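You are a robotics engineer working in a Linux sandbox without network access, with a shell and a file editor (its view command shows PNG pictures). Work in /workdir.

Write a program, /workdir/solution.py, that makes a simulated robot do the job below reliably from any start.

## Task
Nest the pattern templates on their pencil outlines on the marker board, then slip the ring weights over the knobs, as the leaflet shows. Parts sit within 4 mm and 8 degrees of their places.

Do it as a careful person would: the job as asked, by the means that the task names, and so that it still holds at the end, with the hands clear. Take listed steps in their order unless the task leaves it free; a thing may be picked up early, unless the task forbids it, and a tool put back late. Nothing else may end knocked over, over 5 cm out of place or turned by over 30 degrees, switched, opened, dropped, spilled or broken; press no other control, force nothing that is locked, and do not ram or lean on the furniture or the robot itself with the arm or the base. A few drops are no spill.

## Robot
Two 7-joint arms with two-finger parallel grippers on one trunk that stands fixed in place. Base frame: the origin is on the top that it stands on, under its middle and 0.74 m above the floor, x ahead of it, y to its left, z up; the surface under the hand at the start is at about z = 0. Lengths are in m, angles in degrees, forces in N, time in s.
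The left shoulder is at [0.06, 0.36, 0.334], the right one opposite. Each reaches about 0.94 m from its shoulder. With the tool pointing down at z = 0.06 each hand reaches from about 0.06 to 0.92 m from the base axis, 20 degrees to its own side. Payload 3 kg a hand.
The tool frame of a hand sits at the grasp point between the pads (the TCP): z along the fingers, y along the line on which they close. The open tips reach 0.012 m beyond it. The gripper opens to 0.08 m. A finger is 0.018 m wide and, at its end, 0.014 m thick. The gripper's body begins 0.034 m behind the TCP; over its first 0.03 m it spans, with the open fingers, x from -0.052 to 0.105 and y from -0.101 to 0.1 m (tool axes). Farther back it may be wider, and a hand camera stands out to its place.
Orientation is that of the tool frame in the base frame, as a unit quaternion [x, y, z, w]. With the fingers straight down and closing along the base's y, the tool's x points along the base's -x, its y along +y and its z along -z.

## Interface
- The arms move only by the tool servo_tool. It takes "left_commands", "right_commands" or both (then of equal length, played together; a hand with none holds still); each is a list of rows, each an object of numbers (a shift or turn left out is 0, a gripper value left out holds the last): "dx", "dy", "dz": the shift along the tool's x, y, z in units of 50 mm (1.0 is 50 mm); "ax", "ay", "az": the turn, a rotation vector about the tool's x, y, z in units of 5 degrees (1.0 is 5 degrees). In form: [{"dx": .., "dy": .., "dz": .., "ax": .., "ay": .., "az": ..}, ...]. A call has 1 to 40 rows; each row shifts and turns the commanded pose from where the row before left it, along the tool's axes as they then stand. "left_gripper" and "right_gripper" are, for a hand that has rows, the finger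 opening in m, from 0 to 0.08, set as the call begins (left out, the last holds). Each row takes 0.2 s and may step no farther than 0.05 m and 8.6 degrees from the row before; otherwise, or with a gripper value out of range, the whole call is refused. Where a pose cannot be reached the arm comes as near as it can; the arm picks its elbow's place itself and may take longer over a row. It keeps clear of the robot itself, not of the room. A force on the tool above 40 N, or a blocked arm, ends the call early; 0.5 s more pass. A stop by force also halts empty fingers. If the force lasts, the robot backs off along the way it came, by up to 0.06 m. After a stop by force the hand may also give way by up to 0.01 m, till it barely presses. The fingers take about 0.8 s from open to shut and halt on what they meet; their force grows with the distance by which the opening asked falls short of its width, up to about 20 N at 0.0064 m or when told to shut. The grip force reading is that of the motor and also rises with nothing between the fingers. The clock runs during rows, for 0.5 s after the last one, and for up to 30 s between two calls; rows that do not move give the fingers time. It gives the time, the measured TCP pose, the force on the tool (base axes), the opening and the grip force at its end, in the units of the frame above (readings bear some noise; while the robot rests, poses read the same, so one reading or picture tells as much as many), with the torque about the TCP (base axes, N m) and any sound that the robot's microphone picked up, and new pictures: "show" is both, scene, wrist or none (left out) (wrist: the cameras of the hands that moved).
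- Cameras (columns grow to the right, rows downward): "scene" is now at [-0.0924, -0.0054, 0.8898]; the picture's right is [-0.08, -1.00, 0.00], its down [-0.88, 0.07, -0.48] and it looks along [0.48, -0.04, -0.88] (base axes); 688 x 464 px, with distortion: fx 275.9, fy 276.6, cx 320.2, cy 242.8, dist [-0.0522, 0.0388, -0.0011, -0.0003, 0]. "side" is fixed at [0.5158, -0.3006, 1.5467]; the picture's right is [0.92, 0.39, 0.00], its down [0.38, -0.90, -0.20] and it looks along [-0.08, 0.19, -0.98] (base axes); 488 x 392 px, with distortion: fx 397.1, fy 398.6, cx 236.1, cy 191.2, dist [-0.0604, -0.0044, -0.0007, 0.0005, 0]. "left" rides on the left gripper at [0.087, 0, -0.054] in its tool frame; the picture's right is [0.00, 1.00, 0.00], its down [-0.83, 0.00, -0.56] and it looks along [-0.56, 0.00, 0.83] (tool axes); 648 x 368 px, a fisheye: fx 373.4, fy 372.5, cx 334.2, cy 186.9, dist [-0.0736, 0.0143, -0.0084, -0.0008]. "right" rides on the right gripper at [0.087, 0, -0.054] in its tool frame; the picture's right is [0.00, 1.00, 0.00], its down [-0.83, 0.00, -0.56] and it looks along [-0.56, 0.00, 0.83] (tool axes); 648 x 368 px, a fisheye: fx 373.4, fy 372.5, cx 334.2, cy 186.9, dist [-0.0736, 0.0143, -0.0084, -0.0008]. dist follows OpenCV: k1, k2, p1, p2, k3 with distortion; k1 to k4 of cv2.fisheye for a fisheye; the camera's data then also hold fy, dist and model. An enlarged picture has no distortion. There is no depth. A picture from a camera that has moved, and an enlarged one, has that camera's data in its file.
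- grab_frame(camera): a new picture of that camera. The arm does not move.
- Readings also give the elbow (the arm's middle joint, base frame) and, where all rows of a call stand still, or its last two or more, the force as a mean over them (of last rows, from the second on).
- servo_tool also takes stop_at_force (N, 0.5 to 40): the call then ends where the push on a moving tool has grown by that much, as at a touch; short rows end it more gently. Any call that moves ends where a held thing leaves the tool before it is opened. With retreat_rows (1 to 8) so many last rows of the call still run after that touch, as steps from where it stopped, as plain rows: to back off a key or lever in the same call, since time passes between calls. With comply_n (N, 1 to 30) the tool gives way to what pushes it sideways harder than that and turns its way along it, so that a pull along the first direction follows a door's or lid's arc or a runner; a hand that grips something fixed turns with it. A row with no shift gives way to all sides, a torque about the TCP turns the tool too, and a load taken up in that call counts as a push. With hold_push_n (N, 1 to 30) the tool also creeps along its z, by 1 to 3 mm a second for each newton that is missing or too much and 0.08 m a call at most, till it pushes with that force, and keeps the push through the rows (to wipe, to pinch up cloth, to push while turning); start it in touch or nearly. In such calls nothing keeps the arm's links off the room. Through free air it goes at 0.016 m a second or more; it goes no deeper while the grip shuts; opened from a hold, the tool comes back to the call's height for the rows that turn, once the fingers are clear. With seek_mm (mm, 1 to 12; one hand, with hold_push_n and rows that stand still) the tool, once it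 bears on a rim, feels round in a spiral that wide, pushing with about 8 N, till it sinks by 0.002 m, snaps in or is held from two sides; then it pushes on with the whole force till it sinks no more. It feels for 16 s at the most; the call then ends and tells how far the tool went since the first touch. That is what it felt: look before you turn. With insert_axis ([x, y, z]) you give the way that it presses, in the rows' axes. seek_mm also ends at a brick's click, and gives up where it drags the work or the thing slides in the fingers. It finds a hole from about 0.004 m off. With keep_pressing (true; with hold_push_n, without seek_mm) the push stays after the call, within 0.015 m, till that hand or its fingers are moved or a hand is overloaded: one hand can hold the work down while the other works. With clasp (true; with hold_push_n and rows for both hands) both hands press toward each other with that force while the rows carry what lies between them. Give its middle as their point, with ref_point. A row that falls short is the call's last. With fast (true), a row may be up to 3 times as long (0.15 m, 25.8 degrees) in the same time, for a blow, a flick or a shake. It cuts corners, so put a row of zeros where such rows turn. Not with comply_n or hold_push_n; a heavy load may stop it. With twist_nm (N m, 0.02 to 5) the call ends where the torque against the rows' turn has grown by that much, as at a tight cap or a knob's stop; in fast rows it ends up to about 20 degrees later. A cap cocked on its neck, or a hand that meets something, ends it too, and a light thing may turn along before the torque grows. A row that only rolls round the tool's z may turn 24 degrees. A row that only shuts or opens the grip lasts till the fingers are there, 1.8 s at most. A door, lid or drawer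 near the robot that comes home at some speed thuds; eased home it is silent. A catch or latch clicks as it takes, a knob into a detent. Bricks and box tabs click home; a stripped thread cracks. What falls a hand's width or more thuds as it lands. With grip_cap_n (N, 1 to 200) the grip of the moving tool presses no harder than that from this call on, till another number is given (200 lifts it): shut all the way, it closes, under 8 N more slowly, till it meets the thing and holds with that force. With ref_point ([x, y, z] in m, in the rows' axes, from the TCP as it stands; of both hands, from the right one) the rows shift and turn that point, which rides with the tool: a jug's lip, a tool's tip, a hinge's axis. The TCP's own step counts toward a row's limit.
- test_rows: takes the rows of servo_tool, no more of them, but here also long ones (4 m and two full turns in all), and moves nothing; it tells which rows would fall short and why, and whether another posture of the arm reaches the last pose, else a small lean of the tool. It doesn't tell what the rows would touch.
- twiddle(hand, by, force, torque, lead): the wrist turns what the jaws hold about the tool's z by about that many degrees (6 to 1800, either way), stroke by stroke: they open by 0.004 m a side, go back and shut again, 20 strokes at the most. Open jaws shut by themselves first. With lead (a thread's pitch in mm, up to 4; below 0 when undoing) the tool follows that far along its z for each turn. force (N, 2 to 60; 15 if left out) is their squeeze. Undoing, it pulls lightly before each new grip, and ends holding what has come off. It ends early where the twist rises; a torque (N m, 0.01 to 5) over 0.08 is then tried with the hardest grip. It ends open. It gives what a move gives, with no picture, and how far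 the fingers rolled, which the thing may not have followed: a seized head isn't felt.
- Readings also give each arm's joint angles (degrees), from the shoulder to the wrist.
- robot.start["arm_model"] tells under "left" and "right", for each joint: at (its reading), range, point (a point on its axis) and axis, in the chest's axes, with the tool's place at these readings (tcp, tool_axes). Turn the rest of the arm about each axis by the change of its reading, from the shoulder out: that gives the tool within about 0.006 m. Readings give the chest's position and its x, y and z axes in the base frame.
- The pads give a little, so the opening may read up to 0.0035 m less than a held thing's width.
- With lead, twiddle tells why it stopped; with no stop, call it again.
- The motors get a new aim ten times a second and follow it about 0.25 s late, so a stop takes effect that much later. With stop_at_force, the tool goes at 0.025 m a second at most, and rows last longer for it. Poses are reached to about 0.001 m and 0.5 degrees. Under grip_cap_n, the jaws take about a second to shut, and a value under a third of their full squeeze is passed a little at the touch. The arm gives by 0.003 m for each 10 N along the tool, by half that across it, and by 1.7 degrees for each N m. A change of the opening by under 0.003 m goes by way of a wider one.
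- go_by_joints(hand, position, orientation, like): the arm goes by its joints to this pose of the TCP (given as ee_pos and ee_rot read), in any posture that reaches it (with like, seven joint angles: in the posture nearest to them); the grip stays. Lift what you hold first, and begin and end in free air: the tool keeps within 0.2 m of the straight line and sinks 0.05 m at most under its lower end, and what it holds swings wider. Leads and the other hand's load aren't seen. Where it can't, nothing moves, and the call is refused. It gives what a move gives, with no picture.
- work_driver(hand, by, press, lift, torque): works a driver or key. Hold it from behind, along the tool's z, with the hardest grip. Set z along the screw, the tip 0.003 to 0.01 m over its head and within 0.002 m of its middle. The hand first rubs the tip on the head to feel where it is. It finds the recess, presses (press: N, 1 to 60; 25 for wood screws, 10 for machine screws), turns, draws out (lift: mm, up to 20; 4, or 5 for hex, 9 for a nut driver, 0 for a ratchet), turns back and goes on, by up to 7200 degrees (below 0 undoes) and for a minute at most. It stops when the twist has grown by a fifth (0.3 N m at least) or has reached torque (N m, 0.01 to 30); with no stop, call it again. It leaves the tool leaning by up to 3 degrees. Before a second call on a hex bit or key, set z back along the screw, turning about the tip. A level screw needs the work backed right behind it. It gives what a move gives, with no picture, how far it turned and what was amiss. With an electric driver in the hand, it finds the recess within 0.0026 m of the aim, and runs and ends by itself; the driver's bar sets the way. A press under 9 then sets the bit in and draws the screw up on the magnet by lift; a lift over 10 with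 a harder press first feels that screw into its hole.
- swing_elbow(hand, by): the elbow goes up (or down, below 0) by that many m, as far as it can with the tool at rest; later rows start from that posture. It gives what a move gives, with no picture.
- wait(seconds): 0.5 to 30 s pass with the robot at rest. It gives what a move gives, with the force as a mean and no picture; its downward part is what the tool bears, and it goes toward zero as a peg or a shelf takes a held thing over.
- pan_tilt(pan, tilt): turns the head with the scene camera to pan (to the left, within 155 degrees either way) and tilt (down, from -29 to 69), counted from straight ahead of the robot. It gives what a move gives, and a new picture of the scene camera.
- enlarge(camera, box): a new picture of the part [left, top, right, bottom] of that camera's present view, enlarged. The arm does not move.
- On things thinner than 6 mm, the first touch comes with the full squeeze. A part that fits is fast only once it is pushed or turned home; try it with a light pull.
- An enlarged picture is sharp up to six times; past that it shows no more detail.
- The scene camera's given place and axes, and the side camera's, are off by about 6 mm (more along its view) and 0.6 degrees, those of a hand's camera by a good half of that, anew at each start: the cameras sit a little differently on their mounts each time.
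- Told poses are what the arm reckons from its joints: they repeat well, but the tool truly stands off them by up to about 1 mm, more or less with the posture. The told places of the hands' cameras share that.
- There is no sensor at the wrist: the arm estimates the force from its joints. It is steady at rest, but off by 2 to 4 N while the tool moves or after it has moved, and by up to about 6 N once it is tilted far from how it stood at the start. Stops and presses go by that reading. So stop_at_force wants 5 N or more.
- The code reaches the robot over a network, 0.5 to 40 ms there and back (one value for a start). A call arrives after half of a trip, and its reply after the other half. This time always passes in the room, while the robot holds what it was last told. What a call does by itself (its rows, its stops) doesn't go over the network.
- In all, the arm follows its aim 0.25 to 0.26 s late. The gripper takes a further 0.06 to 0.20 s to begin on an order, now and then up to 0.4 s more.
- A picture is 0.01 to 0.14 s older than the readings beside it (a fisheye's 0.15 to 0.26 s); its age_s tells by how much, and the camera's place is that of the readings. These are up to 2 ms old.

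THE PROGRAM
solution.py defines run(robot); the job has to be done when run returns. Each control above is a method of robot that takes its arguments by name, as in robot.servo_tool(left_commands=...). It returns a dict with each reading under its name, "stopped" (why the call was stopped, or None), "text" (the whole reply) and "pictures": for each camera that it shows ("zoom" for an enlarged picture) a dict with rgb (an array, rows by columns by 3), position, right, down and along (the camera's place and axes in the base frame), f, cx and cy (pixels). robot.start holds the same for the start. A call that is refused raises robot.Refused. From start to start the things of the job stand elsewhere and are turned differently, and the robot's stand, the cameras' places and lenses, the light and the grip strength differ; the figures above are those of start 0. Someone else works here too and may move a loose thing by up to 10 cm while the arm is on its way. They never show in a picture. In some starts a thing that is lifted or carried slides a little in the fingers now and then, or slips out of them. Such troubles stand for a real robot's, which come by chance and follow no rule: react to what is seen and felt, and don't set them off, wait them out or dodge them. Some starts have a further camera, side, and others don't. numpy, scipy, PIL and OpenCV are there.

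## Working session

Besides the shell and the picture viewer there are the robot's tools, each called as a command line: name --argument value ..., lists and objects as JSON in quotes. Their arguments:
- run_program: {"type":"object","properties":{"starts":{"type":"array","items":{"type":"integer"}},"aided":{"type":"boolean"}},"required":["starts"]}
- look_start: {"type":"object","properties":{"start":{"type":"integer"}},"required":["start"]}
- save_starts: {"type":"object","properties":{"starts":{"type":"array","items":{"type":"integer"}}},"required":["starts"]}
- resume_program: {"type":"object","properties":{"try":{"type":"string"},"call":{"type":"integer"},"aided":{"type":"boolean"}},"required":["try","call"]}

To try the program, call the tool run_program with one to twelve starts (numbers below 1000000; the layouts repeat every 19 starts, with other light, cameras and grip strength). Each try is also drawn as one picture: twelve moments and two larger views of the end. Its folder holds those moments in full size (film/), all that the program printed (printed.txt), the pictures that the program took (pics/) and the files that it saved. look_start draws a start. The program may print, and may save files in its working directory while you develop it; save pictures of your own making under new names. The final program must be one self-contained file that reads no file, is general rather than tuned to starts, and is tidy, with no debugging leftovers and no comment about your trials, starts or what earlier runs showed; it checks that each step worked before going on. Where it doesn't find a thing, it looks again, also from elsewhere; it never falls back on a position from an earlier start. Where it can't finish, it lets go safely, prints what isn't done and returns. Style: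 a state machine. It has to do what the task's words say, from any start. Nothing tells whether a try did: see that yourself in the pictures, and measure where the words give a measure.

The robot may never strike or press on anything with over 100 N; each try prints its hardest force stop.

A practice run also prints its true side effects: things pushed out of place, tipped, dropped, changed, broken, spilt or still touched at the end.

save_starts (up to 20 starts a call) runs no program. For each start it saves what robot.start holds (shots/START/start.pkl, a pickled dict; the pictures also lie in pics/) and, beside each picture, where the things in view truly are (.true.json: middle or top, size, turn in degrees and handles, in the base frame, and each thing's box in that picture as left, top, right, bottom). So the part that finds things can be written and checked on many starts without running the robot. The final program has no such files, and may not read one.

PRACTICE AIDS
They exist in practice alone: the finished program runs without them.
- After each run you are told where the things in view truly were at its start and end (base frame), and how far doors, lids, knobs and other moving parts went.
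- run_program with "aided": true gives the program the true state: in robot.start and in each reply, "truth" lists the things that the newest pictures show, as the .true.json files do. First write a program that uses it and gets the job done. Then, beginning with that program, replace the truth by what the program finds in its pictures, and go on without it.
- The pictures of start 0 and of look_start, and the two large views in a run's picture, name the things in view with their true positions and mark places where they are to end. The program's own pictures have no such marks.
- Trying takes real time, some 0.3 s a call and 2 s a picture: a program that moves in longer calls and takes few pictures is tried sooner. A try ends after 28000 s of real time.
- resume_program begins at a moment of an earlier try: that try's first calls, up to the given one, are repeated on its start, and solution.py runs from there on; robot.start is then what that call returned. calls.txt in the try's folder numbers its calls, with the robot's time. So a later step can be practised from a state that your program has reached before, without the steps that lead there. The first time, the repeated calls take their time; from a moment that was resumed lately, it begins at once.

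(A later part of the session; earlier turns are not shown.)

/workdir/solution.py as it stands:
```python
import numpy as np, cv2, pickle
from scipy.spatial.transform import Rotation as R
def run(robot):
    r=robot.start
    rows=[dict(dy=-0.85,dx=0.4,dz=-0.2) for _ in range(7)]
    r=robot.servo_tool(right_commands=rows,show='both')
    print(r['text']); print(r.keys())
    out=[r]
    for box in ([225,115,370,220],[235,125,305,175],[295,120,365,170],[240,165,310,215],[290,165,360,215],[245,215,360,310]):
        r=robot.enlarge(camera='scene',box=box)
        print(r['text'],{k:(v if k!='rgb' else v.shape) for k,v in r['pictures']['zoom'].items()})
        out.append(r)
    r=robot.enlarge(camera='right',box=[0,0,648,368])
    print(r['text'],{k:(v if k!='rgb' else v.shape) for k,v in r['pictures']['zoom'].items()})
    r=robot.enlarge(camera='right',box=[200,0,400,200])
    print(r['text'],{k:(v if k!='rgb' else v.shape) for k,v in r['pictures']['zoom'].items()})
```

View /workdir/pics/a.png

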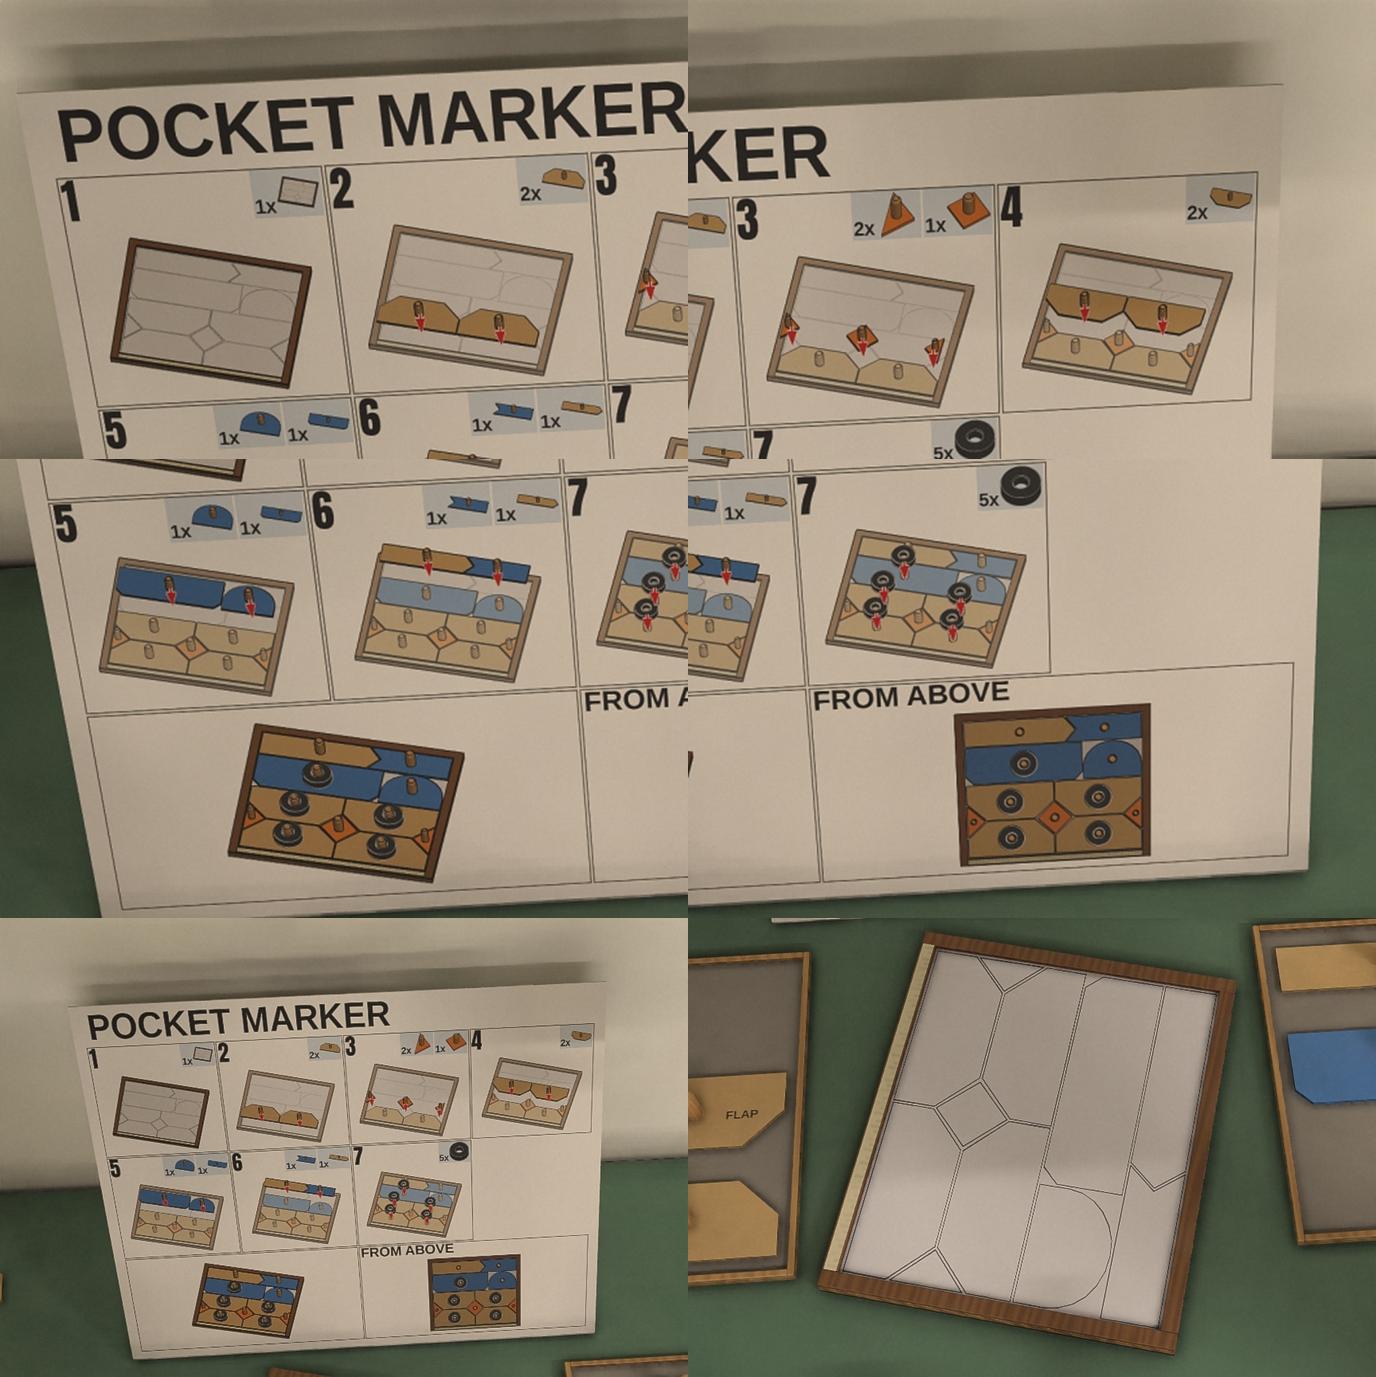

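View /workdir/pics/b.png

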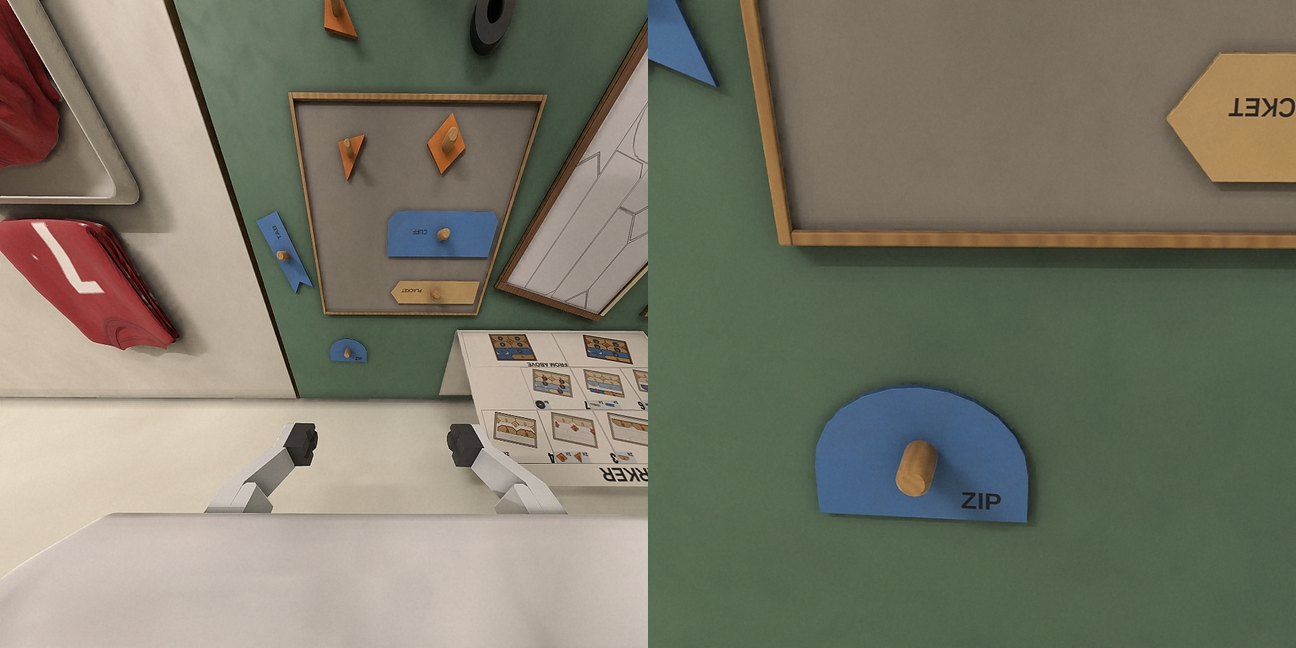

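View /workdir/runs/003_start0/film.png

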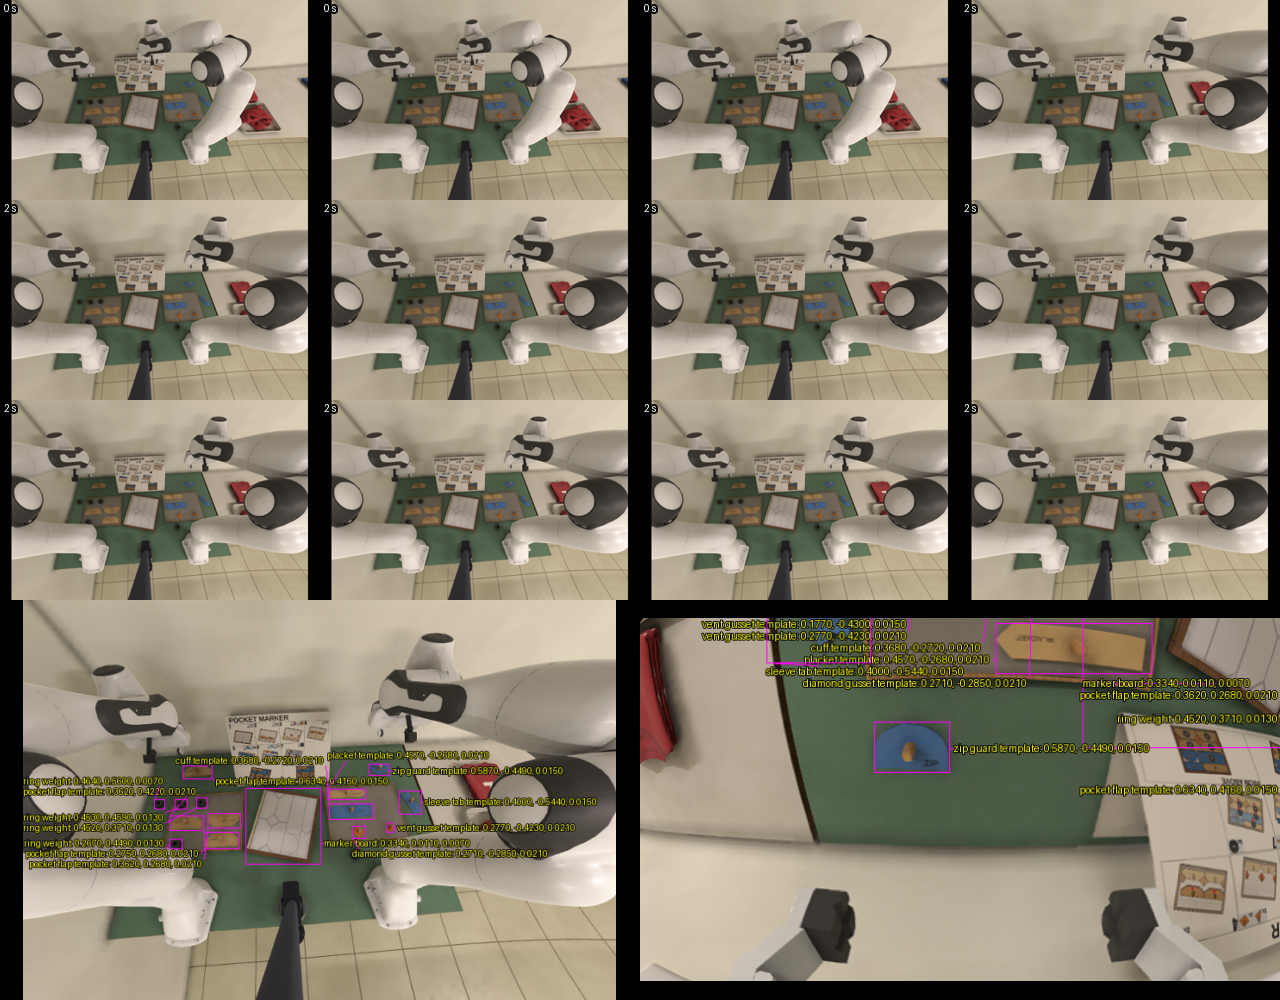

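```bash
mkdir -p /workdir/src; cd /workdir; cat > src/kin0.py <<'E'
import numpy as np, cv2, pickle, time
from scipy.spatial.transform import Rotation

UPPER, FORE, KNEE, WRIST_OFFSET, HAND_LENGTH = 0.316, 0.384, 0.0825, 0.088, 0.207

def rot(axis, a):
    a = np.asarray(a, float)
    m = np.zeros(a.shape + (3, 3))
    i, j = (axis + 1) % 3, (axis + 2) % 3
    m[..., axis, axis] = 1
    m[..., i, i] = m[..., j, j] = np.cos(a)
    m[..., j, i] = np.sin(a)
    m[..., i, j] = -np.sin(a)
    return m

class Kin:
    def __init__(self, start, side):
        m = start['arm_model'][side]
        self.shoulder = np.array(start['chest position']) + m['point'][0]
        s = np.sign(m['axis'][0][2])
        self.sign = np.array([s, 1, s, 1, s, 1, s])
        self.lo, self.hi = np.radians(m['range']).T
    def frames(self, q):
        q = np.atleast_2d(q) * self.sign
        R = np.broadcast_to(np.eye(3), (len(q), 3, 3)); p = np.tile(self.shoulder, (len(q), 1))
        steps = {3: (KNEE, 0, UPPER), 4: (-KNEE, 0, FORE), 6: (-WRIST_OFFSET, 0, HAND_LENGTH)}
        out = []
        for i in range(7):
            if i in steps: p = p + R @ np.array(steps[i])
            R = R @ rot(1 if i % 2 else 2, q[:, i])
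            out.append((R, p))
        return out
    def fk(self, q):
        R, p = self.frames(q)[-1]
        return R[0], p[0]
    def ik(self, R, p, q7, branch=1, flip=1):
        q7 = np.asarray(q7, float)
        R6 = R @ rot(2, -q7 * self.sign[6])
        w = p - R6 @ np.array([-WRIST_OFFSET, 0, HAND_LENGTH]) - self.shoulder
        a, b = np.hypot(UPPER, KNEE), np.hypot(FORE, KNEE)
        with np.errstate(invalid='ignore'):
            q4 = np.arccos(((w ** 2).sum(-1) - a * a - b * b) / (2 * a * b)) + np.arctan2(KNEE, UPPER) + np.arctan2(KNEE, FORE)
            ux = KNEE * np.cos(q4) - UPPER * np.sin(q4) - KNEE
            uz = KNEE * np.sin(q4) + UPPER * np.cos(q4) + FORE
            v = np.einsum('...ji,...j->...i', R6, w)
            q5 = np.arcsin(-v[..., 1] / ux)
        q5 = np.where(np.asarray(branch) > 0, q5, np.where(q5 > 0, np.pi, -np.pi) - q5)
        q6 = np.arctan2(ux * np.cos(q5), uz) - np.arctan2(v[..., 0], v[..., 2])
        q6 = (q6 + np.pi / 2) % (2 * np.pi) - np.pi / 2
        R3 = R6 @ rot(1, -q6) @ rot(2, -q5) @ rot(1, -q4)
        q2 = flip * np.arccos(np.clip(R3[..., 2, 2], -1, 1))
        q1 = np.arctan2(flip * R3[..., 1, 2], flip * R3[..., 0, 2])
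        q3 = np.arctan2(flip * R3[..., 2, 1], -flip * R3[..., 2, 0])
        return np.stack(np.broadcast_arrays(q1, q2, q3, q4, q5, q6, q7 * self.sign[6]), -1) * self.sign

def down(yaw, lean=0.0):
    """tool x toward yaw; lean>0: the top leans away from the camera side"""
    return rot(2, yaw) @ rot(1, -np.asarray(lean)) @ np.diag([1., -1, -1])
E
cat > t1.py <<'E'
exec(open('src/kin0.py').read())
np.set_printoptions(precision=3,suppress=True,linewidth=150)
for s in (0,5):
  d=pickle.load(open(f'shots/{s}/start.pkl','rb'))
  for side in ('left','right'):
    k=Kin(d,side); q=np.radians(d['arm_model'][side]['at'])
    R,p=k.fk(q); print(p-d[side+'_ee_pos'],Rotation.from_matrix(R).as_quat())
    print(np.degrees(k.ik(R,p,q[6],1,np.sign(q[1]))-q))
for r in (0.12,0.16,0.22):
  for lean in (0,-20):
    print(r,lean)
    for br in (1,-1):
      q=k.ik(down(0,np.radians(lean)),np.array([0.06+r,-.36,0.025]),np.radians(np.arange(-180,119,15)),br,1)
      ok=((q>k.lo)&(q<k.hi)).all(1)&(q[:,6]<=0)
      print(np.degrees(q[ok]).round())
E
python t1.py
```

```text
[-0.  0.  0.] [ 0.  1. -0.  0.]
[ 0. -0.  0.  0. -0. -0.  0.]
[-0.  0.  0.] [0.001 1.    0.    0.   ]
[ 0.  0. -0.  0. -0. -0.  0.]
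[-0.  0.  0.] [0. 1. 0. 0.]
[ 0.  0. -0.  0. -0. -0.  0.]
[-0.  0.  0.] [-0.  1.  0.  0.]
[-0. -0.  0.  0. -0.  0.  0.]
0.12 0
[]
[[ -32.   14.   12.  173. -155.    7.  -45.]
 [ -20.   14.    7.  172. -163.    5.  -30.]]
0.12 -20
[]
[[  37.   34.  -50.  166. -118.  -24.  -75.]
 [  27.   30.  -39.  163. -132.  -20.  -60.]
 [  19.   28.  -29.  160. -145.  -18.  -45.]
 [  12.   28.  -19.  158. -157.  -17.  -30.]]
0.16 0
[]
[[ -50.   15.   23.  172. -133.    8.  -75.]
 [ -32.   14.   11.  169. -142.    4.  -60.]
 [ -20.   15.    4.  167. -151.    2.  -45.]
 [ -12.   15.    1.  165. -161.    1.  -30.]]
0.16 -20
[]
[[  36.   35.  -45.  157. -129.  -28.  -60.]
 [  26.   32.  -34.  154. -142.  -24.  -45.]
 [  17.   30.  -22.  152. -155.  -22.  -30.]]
0.22 0
[[  47.   31.  -59.  173.  -71.  -28. -120.]]
[[-112.   55.   66.  173. -109.   52. -120.]
 [ -78.   22.   49.  170. -106.   17. -105.]
 [ -33.   15.   10.  166. -113.    3.  -90.]
 [ -13.   16.   -6.  163. -124.   -2.  -75.]
 [  -6.   18.  -10.  160. -135.   -4.  -60.]
 [  -2.   18.   -9.  157. -146.   -5.  -45.]
 [  -1.   19.   -7.  156. -158.   -6.  -30.]]
0.22 -20
[[  -0.    9.    0.  172.   -0.   20. -180.]
 [ -38.   11.   30.  171.  -22.   21. -165.]
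 [ -66.   18.   51.  169.  -44.   27. -150.]
 [ -89.   36.   65.  166.  -68.   43. -135.]]
[[  21.   34.  -26.  142. -153.  -30.  -30.]]
```

```bash
cd /workdir; cat > src/exp_common.py <<'E'
np.set_printoptions(precision=4,suppress=True,linewidth=150)
def proj(pic,P):
    d=np.asarray(P,float)-pic['position']
    x,y,z=d@pic['right'],d@pic['down'],d@pic['along']
    x,y=x/z,y/z
    if pic.get('model')=='fisheye':
        r=np.hypot(x,y)+1e-12; t=np.arctan(r); k=pic['dist']
        s=t*(1+k[0]*t**2+k[1]*t**4+k[2]*t**6+k[3]*t**8)/r; x,y=x*s,y*s
    elif pic.get('model')=='radial':
        k1,k2,p1,p2,k3=pic['dist']; r2=x*x+y*y; s=1+k1*r2+k2*r2**2+k3*r2**3
        x,y=x*s+2*p1*x*y+p2*(r2+2*x*x),y*s+p1*(r2+2*y*y)+2*p2*x*y
    return np.stack([x*pic['f']+pic['cx'],y*pic.get('fy',pic['f'])+pic['cy']],-1)
def zoomat(robot,cam,P,half):
    u=proj(robot.start['pictures'][cam],P)
    return robot.enlarge(camera=cam,box=[max(0,int(u[0]-half*1.5)),max(0,int(u[1]-half)),int(u[0]+half*1.5),int(u[1]+half)])['pictures']['zoom']
def goq(robot,k,side,q):
    R,p=k.fk(q)
    t=time.time()
    try:
        r=robot.go_by_joints(hand=side,position=p.tolist(),orientation=Rotation.from_matrix(R).as_quat().tolist(),like=np.degrees(q).tolist())
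    except robot.Refused as e:
        print('REFUSED',p,np.degrees(q).round(),e); return None
    print('go',r['t'],r['stopped'],p,np.degrees(q).round(),'dq',(np.array(r[side+'_joint angles'])-np.degrees(q)).round(1),'dp',r[side+'_ee_pos']-p,r[side+'_force'],round(time.time()-t,1),[l for l in r['text'].split('\n') if not l.startswith(('left','right','chest','t:','head'))])
    return r
E
cat src/kin0.py src/exp_common.py - > solution.py <<'E'
def run(robot):
    k=Kin(robot.start,'right'); D=np.radians
    P=np.array([0.36,-0.45,0.3])
    for yaw,q7 in ((180,0),(90,75),(0,-200)):
        qs=k.ik(down(D(yaw)),P,D(np.arange(-208,119,1.)),1,-1)
        q=qs[np.nanargmin(np.abs(qs[:,4])+np.abs(qs[:,2]))]
        r=goq(robot,k,'right',q)
        zoomat(robot,'scene',P+[0,0,0.08],90)
    zoomat(robot,'scene',[0.03,-0.36,0.06],70)
    zoomat(robot,'scene',[-0.03,0,0.06],70)
    zoomat(robot,'scene',[0.62,-0.25,0.12],90)
    P=np.array([0.14,-0.45,0.08])
    for z in (0.12,0.05):
      for lean in (-20,-10,0):
        P[2]=z
        q=k.ik(down(D(-48),D(lean)),P,D(-40),-1,1)
        r=goq(robot,k,'right',q)
        if r:
            print(robot.test_rows(right_commands=[dict(dz=0.3)]*3)['text'])
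    robot.grab_frame(camera='scene')
    r=robot.servo_tool(right_commands=[dict(dz=-0.3)]*4); print(r['text'])
E
```

```text
(no output)
```

run_program --starts '[14]'

```text
start 14: the program ran to its end; ended at 12 s after 17 calls; force stops 0; side effects: none; picture: runs/004_start14/film.png
truly, at the start (base frame, m): marker board middle [0.365, -0.093, 0.007], turned -89.0 degrees; pocket flap template middle [0.275, 0.322, 0.021], turned -90.0 degrees; pocket flap template middle [0.275, 0.168, 0.021], turned 90.0 degrees; diamond gusset template middle [0.408, -0.542, 0.021], turned -175.0 degrees; vent gusset template middle [0.139, -0.453, 0.015], turned 91.0 degrees; vent gusset template middle [0.166, -0.3, 0.015], turned 23.0 degrees; pocket flap template middle [0.362, 0.322, 0.021], turned 90.0 degrees; pocket flap template middle [0.156, 0.221, 0.015], turned 88.0 degrees; cuff template middle [0.368, -0.372, 0.021], turned -90.0 degrees; zip guard template middle [0.613, -0.404, 0.015], turned 30.0 degrees; placket template middle [0.457, -0.368, 0.021], turned -90.0 degrees; sleeve tab template middle [0.315, -0.642, 0.015], turned 171.0 degrees; ring weight middle [0.597, 0.205, 0.007], turned 127.0 degrees; ring weight middle [0.441, 0.189, 0.013], turned -1.0 degrees; ring weight middle [0.371, 0.472, 0.007], turned 81.0 degrees; ring weight middle [0.149, 0.055, 0.007], turned 157.0 degrees
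truly, at the end (base frame, m): marker board middle [0.365, -0.093, 0.007], turned -89.0 degrees; pocket flap template middle [0.275, 0.322, 0.021], turned -90.0 degrees; pocket flap template middle [0.275, 0.168, 0.021], turned 90.0 degrees; diamond gusset template middle [0.408, -0.542, 0.021], turned -175.0 degrees; vent gusset template middle [0.139, -0.453, 0.015], turned 91.0 degrees; vent gusset template middle [0.166, -0.3, 0.015], turned 23.0 degrees; pocket flap template middle [0.362, 0.322, 0.021], turned 90.0 degrees; pocket flap template middle [0.156, 0.221, 0.015], turned 88.0 degrees; cuff template middle [0.368, -0.372, 0.021], turned -90.0 degrees; zip guard template middle [0.613, -0.404, 0.015], turned 30.0 degrees; placket template middle [0.457, -0.368, 0.021], turned -90.0 degrees; sleeve tab template middle [0.315, -0.642, 0.015], turned 171.0 degrees; ring weight middle [0.597, 0.205, 0.007], turned 127.0 degrees; ring weight middle [0.441, 0.189, 0.013], turned -1.0 degrees; ring weight middle [0.371, 0.472, 0.007], turned 81.0 degrees; ring weight middle [0.149, 0.055, 0.007], turned 157.0 degrees
go 1.9 None [ 0.36 -0.45  0.3 ] [ 163. -141.    0.  133.   -0.  189. -197.] dq [-182.6   99.     2.5   29.     2.3 -128.2  178.5] dp [-0.001 -0.     0.   ] [-1.8, -0.5, -0.3] 1.2 []
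go 4.7 None [ 0.36 -0.45  0.3 ] [ 163. -141.    0.  133.   -0.  189. -107.] dq [-182.9   99.2    2.7   28.8    2.6 -128.1  178.6] dp [0.     0.0001 0.0003] [-0.5, 0.7, 1.0] 1.4 []
go 10.4 None [ 0.36 -0.45  0.3 ] [ 163. -141.    0.  133.   -0.  189.  -17.] dq [-104.    50.5  -57.5   22.1  -60.   -84.7 -125.7] dp [-0.0002  0.      0.0002] [-1.0, -0.8, -0.2] 3.2 []
REFUSED [ 0.14 -0.45  0.12] [  26.   21.  -83.  165. -151.  -37.  -40.] it found no way there; nothing moved
REFUSED [ 0.14 -0.45  0.12] [  53.   17. -113.  171. -152.  -29.  -40.] it found no way there; nothing moved
REFUSED [ 0.14 -0.45  0.12] [  88.   19. -151.  177. -155.  -22.  -40.] it found no way there; nothing moved
REFUSED [ 0.14 -0.45  0.05] [ -20.   24.  -37.  161. -149.  -22.  -40.] it found no way there; nothing moved
REFUSED [ 0.14 -0.45  0.05] [ -29.   14.  -31.  168. -152.  -11.  -40.] it found no way there; nothing moved
REFUSED [ 0.14 -0.45  0.05] [ -64.    5.   -1.  174. -157.   -0.  -40.] it found no way there; nothing moved
t: 11.9
left_ee_pos: [0.5961, 0.1272, 0.2961]
left_ee_rot: [0.0, 1.0, 0.0, 0.0]
left_force: [-2.3, 0.0, 1.4]
left_moment: [0.13, -0.41, 0.01]
left_gripper_width: 0.08
left_grip_force: 0.0
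left_joint angles: [17.7, 8.2, 6.0, 113.6, -1.0, 58.3, 24.2]
left_elbow: [0.1779, 0.3131, 0.6349]
right_ee_pos: [0.3594, -0.4499, 0.3599]
right_ee_rot: [1.0, 0.001, 0.001, 0.0]
right_force: [-0.8, -0.4, -0.6]
right_moment: [-0.04, -0.04, -0.27]
right_gripper_width: 0.08
right_grip_force: 0.0
right_joint angles: [57.2, -81.3, -48.9, 148.9, -49.7, 101.8, -146.4]
right_elbow: [-0.0517, -0.6489, 0.4352]
right joints allow a turn about the tool's z of: [360.0, -70.0]
chest position: [0.0001, -0.0001, 0.334]
chest axes: [[1.0, 0.0, 0.0], [0.0, 1.0, 0.0], [0.0, 0.0, 1.0]]
```

```bash
cd /workdir; cat > grid.py <<'E'
import cv2,sys,numpy as np
out,cols,w=sys.argv[1],int(sys.argv[2]),int(sys.argv[3])
im=[cv2.imread(x) for x in sys.argv[4:]]
im=[cv2.resize(i,(w,round(i.shape[0]*w/i.shape[1])),interpolation=cv2.INTER_AREA) for i in im]
for i,n in zip(im,sys.argv[4:]): cv2.putText(i,n.replace('runs/','').replace('pics/','')[:-4],(3,12),0,0.4,(0,0,255),1)
h=max(i.shape[0] for i in im)
im=[np.pad(i,((0,h-i.shape[0]),(0,0),(0,0))) for i in im]
while len(im)%cols: im.append(im[0]*0)
cv2.imwrite(out,np.vstack([np.hstack(im[i:i+cols]) for i in range(0,len(im),cols)]))
E
python grid.py pics/a.png 2 688 runs/004_start14/pics/*zoom.png
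```

```text
(no output)
```

View /workdir/pics/a.png

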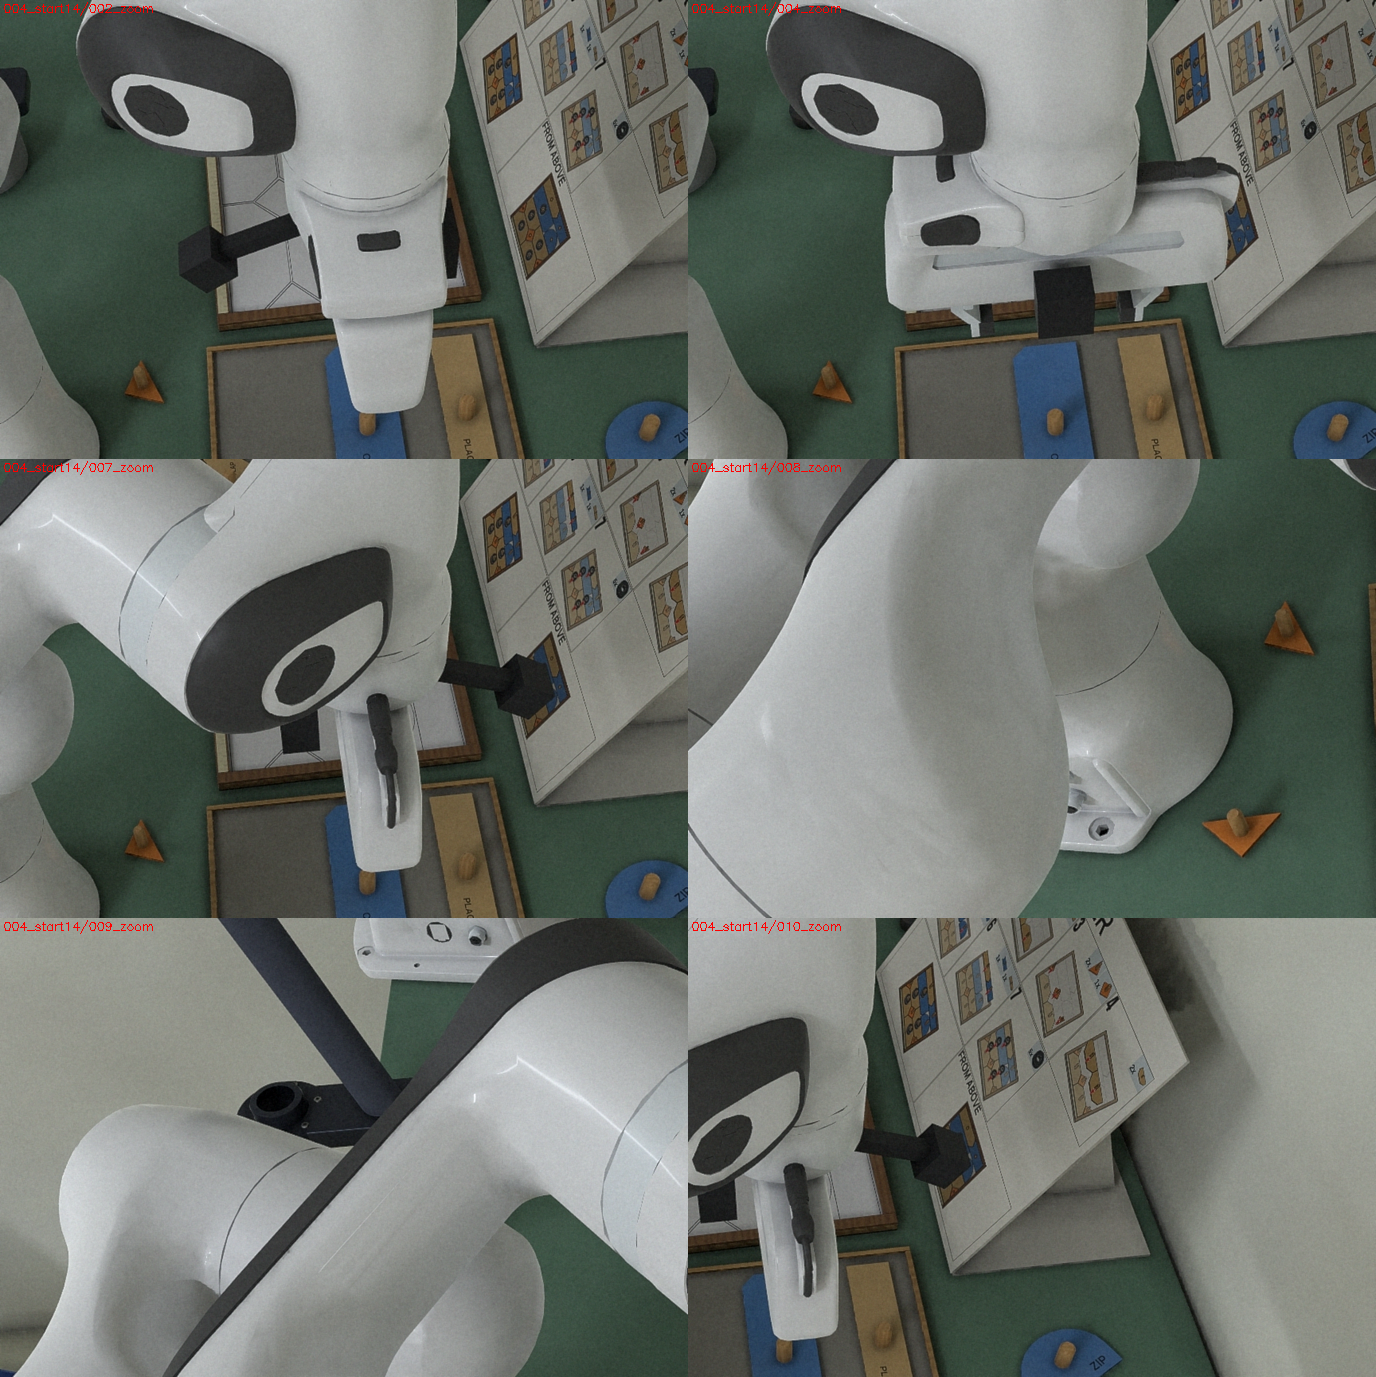

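```bash
cd /workdir; cat >> src/exp_common.py <<'E'
def allik(k,R,p,step=2.):
    q7=np.radians(np.arange(-208,119,step))
    Q=np.vstack([k.ik(R,np.array(p,float),q7,b,f) for b in (1,-1) for f in (1,-1)])
    return Q[((Q>k.lo+.01)&(Q<k.hi-.01)).all(1)]
def near(k,R,p,q):
    Q=allik(k,R,p)
    return Q[np.argmin(((Q-np.radians(q))**2).sum(1))] if len(Q) else None
def extra(r): return [l for l in r['text'].split('\n') if not l.startswith(('left_','right_','chest','t:','head','left joints','right joints'))]
def servo(robot,r,side,dp,n=4,**kw):
    R=Rotation.from_quat(r[side+'_ee_rot']).as_matrix(); d=R.T@np.array(dp)/n/0.05
    rows=[dict(dx=d[0],dy=d[1],dz=d[2])]*n
    t=robot.test_rows(**{side+'_commands':rows}); print('  test',t)
    r=robot.servo_tool(**{side+'_commands':rows},**kw)
    print('servo',r['t'],r[side+'_ee_pos'],r[side+'_joint angles'],r[side+'_force'],r['stopped'],extra(r))
    return r
E
cat src/kin0.py src/exp_common.py - > solution.py <<'E'
def run(robot):
    k=Kin(robot.start,'right'); D=np.radians
    a=D(-48); u=np.array([np.cos(a),np.sin(a),0]); S=np.array([.06,-.36,0])
    r=goq(robot,k,'right',near(k,down(a+np.pi/2),S+.35*u+[0,0,.2],[-48,0,0,160,0,30,-90]))
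    for rr,z,yaw,ref in ((.28,.15,30,[-100,40,50,160,-80,40,-110]),(.24,.12,0,[-60,16,0,160,-120,0,-75]),(.22,.10,0,[-50,16,0,160,-150,0,-40])):
        r=goq(robot,k,'right',near(k,down(a+D(yaw)),S+rr*u+[0,0,z],ref)) or r
    r=goq(robot,k,'right',near(k,down(a,D(-12)),S+.2*u+[0,0,.06],[-50,16,0,160,-155,0,-35])) or r
    for i in range(5):
        r=servo(robot,r,'right',-.02*u,2)
    robot.grab_frame(camera='scene')
    zoomat(robot,'scene',[0.12,-0.42,0.1],90)
    r=servo(robot,r,'right',.1*u,4)
    for rr in (.18,.16,.14,.13,.12,.11):
        r=goq(robot,k,'right',near(k,down(a,D(-15)),S+rr*u+[0,0,.055],[-50,16,0,160,-155,0,-35])) or r
    r=goq(robot,k,'right',near(k,down(a),S+.24*u+[0,0,.12],[-50,16,0,160,-155,0,-35])) or r
    r=goq(robot,k,'right',near(k,down(np.pi),[.4,-.3,.2],[0,0,0,160,0,30,0])) or r
    for i in range(5):
        r=servo(robot,r,'right',[-.04,0,-.028],2)
E
```

```text
(no output)
```

run_program --starts '[14]'

```text
start 14: the program ran to its end; ended at 36 s after 37 calls; force stops 0; side effects: none; picture: runs/005_start14/film.png
truly, at the start (base frame, m): marker board middle [0.365, -0.093, 0.007], turned -89.0 degrees; pocket flap template middle [0.275, 0.322, 0.021], turned -90.0 degrees; pocket flap template middle [0.275, 0.168, 0.021], turned 90.0 degrees; diamond gusset template middle [0.408, -0.542, 0.021], turned -175.0 degrees; vent gusset template middle [0.139, -0.453, 0.015], turned 91.0 degrees; vent gusset template middle [0.166, -0.3, 0.015], turned 23.0 degrees; pocket flap template middle [0.362, 0.322, 0.021], turned 90.0 degrees; pocket flap template middle [0.156, 0.221, 0.015], turned 88.0 degrees; cuff template middle [0.368, -0.372, 0.021], turned -90.0 degrees; zip guard template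 middle [0.613, -0.404, 0.015], turned 30.0 degrees; placket template middle [0.457, -0.368, 0.021], turned -90.0 degrees; sleeve tab template middle [0.315, -0.642, 0.015], turned 171.0 degrees; ring weight middle [0.597, 0.205, 0.007], turned 127.0 degrees; ring weight middle [0.441, 0.189, 0.013], turned -1.0 degrees; ring weight middle [0.371, 0.472, 0.007], turned 81.0 degrees; ring weight middle [0.149, 0.055, 0.007], turned 157.0 degrees
truly, at the end (base frame, m): marker board middle [0.365, -0.093, 0.007], turned -89.0 degrees; pocket flap template middle [0.275, 0.322, 0.021], turned -90.0 degrees; pocket flap template middle [0.275, 0.168, 0.021], turned 90.0 degrees; diamond gusset template middle [0.408, -0.542, 0.021], turned -175.0 degrees; vent gusset template middle [0.139, -0.453, 0.015], turned 91.0 degrees; vent gusset template middle [0.166, -0.3, 0.015], turned 23.0 degrees; pocket flap template middle [0.362, 0.322, 0.021], turned 90.0 degrees; pocket flap template middle [0.156, 0.221, 0.015], turned 88.0 degrees; cuff template middle [0.368, -0.372, 0.021], turned -90.0 degrees; zip guard template middle [0.613, -0.404, 0.015], turned 30.0 degrees; placket template middle [0.457, -0.368, 0.021], turned -90.0 degrees; sleeve tab template middle [0.315, -0.642, 0.015], turned 171.0 degrees; ring weight middle [0.597, 0.205, 0.007], turned 127.0 degrees; ring weight middle [0.441, 0.189, 0.013], turned -1.0 degrees; ring weight middle [0.371, 0.472, 0.007], turned 81.0 degrees; ring weight middle [0.149, 0.055, 0.007], turned 157.0 degrees
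[ 0.3  0.1 -0.4 -0.  -0.1 -0.   0. ] dp [ 0.     -0.0001 -0.0005] [-0.8, -1.0, 0.0] 2.4 []
  test {'stopped': None, 'text': 'every row is in reach', 'every row is in reach': '', 'pictures': {}}
servo 31.9 [0.3597, -0.3006, 0.1715] [7.5, -25.6, 4.8, 172.3, 3.8, 33.3, 8.6] [1.2, -0.6, 0.4] None []
  test {'stopped': None, 'text': 'every row is in reach', 'every row is in reach': '', 'pictures': {}}
servo 33.5 [0.3197, -0.3002, 0.1437] [-38.8, -57.8, 74.3, 173.8, 70.8, 59.7, -31.8] [-0.9, 0.2, 1.5] None []
  test {'stopped': None, 'text': 'right hand would fall short: row 1, 2 (row 1: joint 4 at its end (1 is at the shoulder); short by 0.018 m and 0.0 degrees; another posture of the arm reaches the last pose)', 'right hand would fall short': 'row 1, 2 (row 1: joint 4 at its end (1 is at the shoulder); short by 0.018 m and 0.0 degrees; another posture of the arm reaches the last pose)', 'pictures': {}}
servo 34.4 [0.3154, -0.3002, 0.1406] [-41.5, -71.4, 80.6, 173.7, 78.6, 72.6, -35.0] [-0.8, -1.0, -0.6] None ['right hand out of reach, approached as far as the arm can: row 1 (row 1: joint 4 at its end (1 is at the shoulder); short by 0.018 m and 0.0 degrees)']
  test {'stopped': None, 'text': 'right hand would fall short: row 1, 2 (row 1: joint 4 at its end (1 is at the shoulder); short by 0.023 m and 0.0 degrees; another posture of the arm reaches the last pose)', 'right hand would fall short': 'row 1, 2 (row 1: joint 4 at its end (1 is at the shoulder); short by 0.023 m and 0.0 degrees; another posture of the arm reaches the last pose)', 'pictures': {}}
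servo 35.1 [0.314, -0.3002, 0.1396] [-42.1, -76.1, 82.5, 173.7, 81.0, 77.1, -35.6] [0.5, -2.4, -0.4] None ['right hand out of reach, approached as far as the arm can: row 1 (row 1: joint 4 at its end (1 is at the shoulder); short by 0.023 m and 0.0 degrees)']
  test {'stopped': None, 'text': 'right hand would fall short: row 1, 2 (row 1: joint 4 at its end (1 is at the shoulder); short by 0.024 m and 0.0 degrees; another posture of the arm reaches the last pose)', 'right hand would fall short': 'row 1, 2 (row 1: joint 4 at its end (1 is at the shoulder); short by 0.024 m and 0.0 degrees; another posture of the arm reaches the last pose)', 'pictures': {}}
servo 35.8 [0.314, -0.3001, 0.1396] [-42.1, -76.1, 82.5, 173.7, 81.0, 77.1, -35.6] [0.1, -2.7, -0.3] None ['right hand out of reach, approached as far as the arm can: row 1 (row 1: joint 4 at its end (1 is at the shoulder); short by 0.024 m and 0.0 degrees)']
```

```bash
cd /workdir; cat runs/005*/printed.txt | cut -c1-420;  python grid.py pics/a.png 2 600 $(ls runs/005*/pics/*.png | tail -2)
```

```text
go 3.0 None [ 0.2942 -0.6201  0.2   ] [-79. -25.  35. 163.  22.  41.  74.] dq [ 1.4  0.6 -1.8 -0.1 -1.3 -0.1  1.2] dp [-0.0009 -0.0007 -0.    ] [0.1, -1.2, 0.0] 1.6 []
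go 7.9 None [ 0.2474 -0.5681  0.15  ] [-157.  -11.  103.  147. -159.  -32.  -54.] dq [ 2.7 -2.1 -3.8  0.6  3.9 -0.4 -4.5] dp [-0.0002 -0.     -0.0003] [-0.1, 0.0, -0.5] 2.3 []
go 13.5 None [ 0.2206 -0.5384  0.12  ] [  19.    8.  -73.  154. -162.  -24.  -22.] dq [-0.8  0.4  0.3 -0.   1.2 -0.2 -1.7] dp [ 0.0001  0.0004 -0.0004] [-0.7, -1.3, -0.7] 3.7 []
go 14.7 None [ 0.2072 -0.5235  0.1   ] [   4.    7.  -58.  158. -163.  -19.  -22.] dq [-0.   0.2 -0.6 -0.   1.1 -0.2 -1.8] dp [-0.0003 -0.0001  0.    ] [-1.1, -1.5, -0.9] 1.2 []
go 16.3 None [ 0.1938 -0.5086  0.06  ] [ -29.   20.  -24.  152. -162.  -23.  -22.] dq [ 1.8  0.3 -1.9  0.2  1.3  0.1 -1. ] dp [-0.0001  0.0006 -0.0006] [-0.3, -0.3, -0.5] 0.8 []
  test {'stopped': None, 'text': 'every row is in reach', 'every row is in reach': '', 'pictures': {}}
servo 17.2 [0.18, -0.4931, 0.0597] [-27.1, 18.1, -26.4, 155.8, -160.9, -20.8, -23.5] [-0.5, -0.7, -0.1] None []
  test {'stopped': None, 'text': 'every row is in reach', 'every row is in reach': '', 'pictures': {}}
servo 18.1 [0.1673, -0.4782, 0.0605] [-23.3, 16.8, -31.4, 159.6, -157.8, -19.2, -28.1] [-1.2, -1.2, -0.6] None []
  test {'stopped': None, 'text': 'every row is in reach', 'every row is in reach': '', 'pictures': {}}
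servo 19.1 [0.1536, -0.4635, 0.0601] [-20.6, 15.6, -35.8, 163.4, -155.2, -17.2, -32.6] [-0.2, -1.4, -1.2] None []
  test {'stopped': None, 'text': "right hand would fall short: row 1, 2 (row 1: the arm would meet the robot's body; short by 0.008 m and 0.0 degrees; no clear posture reaches the last pose from here; it does with the tool turned by [2.0, 30.0, 4.0] degrees about the base axes)", 'right hand would fall short': "row 1, 2 (row 1: the arm would meet the robot's body; short by 0.008 m and 0.0 degrees; no clear posture re
servo 19.8 [0.152, -0.4624, 0.06] [-20.8, 15.4, -35.8, 163.7, -155.3, -17.0, -32.8] [-1.1, -0.7, 0.0] None ["right hand out of reach, approached as far as the arm can: row 1 (row 1: the arm would meet the robot's body; short by 0.008 m and 0.0 degrees)"]
  test {'stopped': None, 'text': "right hand would fall short: row 1, 2 (row 1: the arm would meet the robot's body; short by 0.01 m and 0.0 degrees; no clear posture reaches the last pose from here; it does with the tool turned by [2.0, 30.0, 4.0] degrees about the base axes)", 'right hand would fall short': "row 1, 2 (row 1: the arm would meet the robot's body; short by 0.01 m and 0.0 degrees; no clear posture reac
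servo 20.5 [0.152, -0.4624, 0.06] [-20.8, 15.4, -35.8, 163.7, -155.3, -17.0, -32.7] [-1.0, -0.5, -0.2] None ["right hand out of reach, approached as far as the arm can: row 1 (row 1: the arm would meet the robot's body; short by 0.01 m and 0.0 degrees)"]
  test {'stopped': None, 'text': 'every row is in reach', 'every row is in reach': '', 'pictures': {}}
servo 21.8 [0.2193, -0.536, 0.0591] [-19.6, 25.0, -34.7, 146.1, -152.2, -28.0, -31.3] [-0.7, 0.8, 0.4] None []
go 22.8 None [ 0.1804 -0.4938  0.055 ] [ -30.   21.  -23.  153. -162.  -23.  -22.] dq [ 3.1  0.3 -4.   0.5  3.3 -0.2 -3.9] dp [-0.0004  0.0006 -0.0001] [-0.1, -0.4, -0.5] 0.7 []
go 23.6 None [ 0.1671 -0.4789  0.055 ] [ -31.   20.  -23.  157. -163.  -21.  -22.] dq [ 3.5  0.6 -4.6  0.3  3.9 -0.3 -4.6] dp [ 0.0004 -0.0003 -0.0005] [0.0, -1.0, -0.2] 0.5 []
go 24.3 None [ 0.1537 -0.464   0.055 ] [ -31.   18.  -22.  160. -163.  -19.  -22.] dq [ 4.   0.4 -5.4  0.4  4.2 -0.3 -5.2] dp [ 0.0002 -0.0004  0.0003] [-0.5, 0.2, -1.4] 0.4 []
REFUSED [ 0.147  -0.4566  0.055 ] [ -30.   18.  -24.  162. -162.  -18.  -24.] it found no way there; nothing moved
REFUSED [ 0.1403 -0.4492  0.055 ] [ -31.   17.  -23.  163. -162.  -17.  -24.] it found no way there; nothing moved
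REFUSED [ 0.1336 -0.4417  0.055 ] [ -32.   16.  -23.  165. -163.  -16.  -24.] it found no way there; nothing moved
go 26.5 None [ 0.2206 -0.5384  0.12  ] [  19.    8.  -73.  154. -162.  -24.  -22.] dq [ 1.3  0.7 -1.9  0.1  1.8 -0.2 -2.1] dp [ 0.0001 -0.     -0.    ] [-1.6, -0.1, 1.2] 1.1 []
go 31.0 None [ 0.4 -0.3  0.2] [  6. -23.   5. 164.   3.  38.   8.] dq [ 0.3  0.1 -0.4 -0.  -0.1 -0.   0. ] dp [ 0.     -0.0001 -0.0005] [-0.8, -1.0, 0.0] 2.4 []
  test {'stopped': None, 'text': 'every row is in reach', 'every row is in reach': '', 'pictures': {}}
servo 31.9 [0.3597, -0.3006, 0.1715] [7.5, -25.6, 4.8, 172.3, 3.8, 33.3, 8.6] [1.2, -0.6, 0.4] None []
  test {'stopped': None, 'text': 'every row is in reach', 'every row is in reach': '', 'pictures': {}}
servo 33.5 [0.3197, -0.3002, 0.1437] [-38.8, -57.8, 74.3, 173.8, 70.8, 59.7, -31.8] [-0.9, 0.2, 1.5] None []
  test {'stopped': None, 'text': 'right hand would fall short: row 1, 2 (row 1: joint 4 at its end (1 is at the shoulder); short by 0.018 m and 0.0 degrees; another posture of the arm reaches the last pose)', 'right hand would fall short': 'row 1, 2 (row 1: joint 4 at its end (1 is at the shoulder); short by 0.018 m and 0.0 degrees; another posture of the arm reaches the last pose)', 'pictures': {}}
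servo 34.4 [0.3154, -0.3002, 0.1406] [-41.5, -71.4, 80.6, 173.7, 78.6, 72.6, -35.0] [-0.8, -1.0, -0.6] None ['right hand out of reach, approached as far as the arm can: row 1 (row 1: joint 4 at its end (1 is at the shoulder); short by 0.018 m and 0.0 degrees)']
  test {'stopped': None, 'text': 'right hand would fall short: row 1, 2 (row 1: joint 4 at its end (1 is at the shoulder); short by 0.023 m and 0.0 degrees; another posture of the arm reaches the last pose)', 'right hand would fall short': 'row 1, 2 (row 1: joint 4 at its end (1 is at the shoulder); short by 0.023 m and 0.0 degrees; another posture of the arm reaches the last pose)', 'pictures': {}}
servo 35.1 [0.314, -0.3002, 0.1396] [-42.1, -76.1, 82.5, 173.7, 81.0, 77.1, -35.6] [0.5, -2.4, -0.4] None ['right hand out of reach, approached as far as the arm can: row 1 (row 1: joint 4 at its end (1 is at the shoulder); short by 0.023 m and 0.0 degrees)']
  test {'stopped': None, 'text': 'right hand would fall short: row 1, 2 (row 1: joint 4 at its end (1 is at the shoulder); short by 0.024 m and 0.0 degrees; another posture of the arm reaches the last pose)', 'right hand would fall short': 'row 1, 2 (row 1: joint 4 at its end (1 is at the shoulder); short by 0.024 m and 0.0 degrees; another posture of the arm reaches the last pose)', 'pictures': {}}
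servo 35.8 [0.314, -0.3001, 0.1396] [-42.1, -76.1, 82.5, 173.7, 81.0, 77.1, -35.6] [0.1, -2.7, -0.3] None ['right hand out of reach, approached as far as the arm can: row 1 (row 1: joint 4 at its end (1 is at the shoulder); short by 0.024 m and 0.0 degrees)']
```

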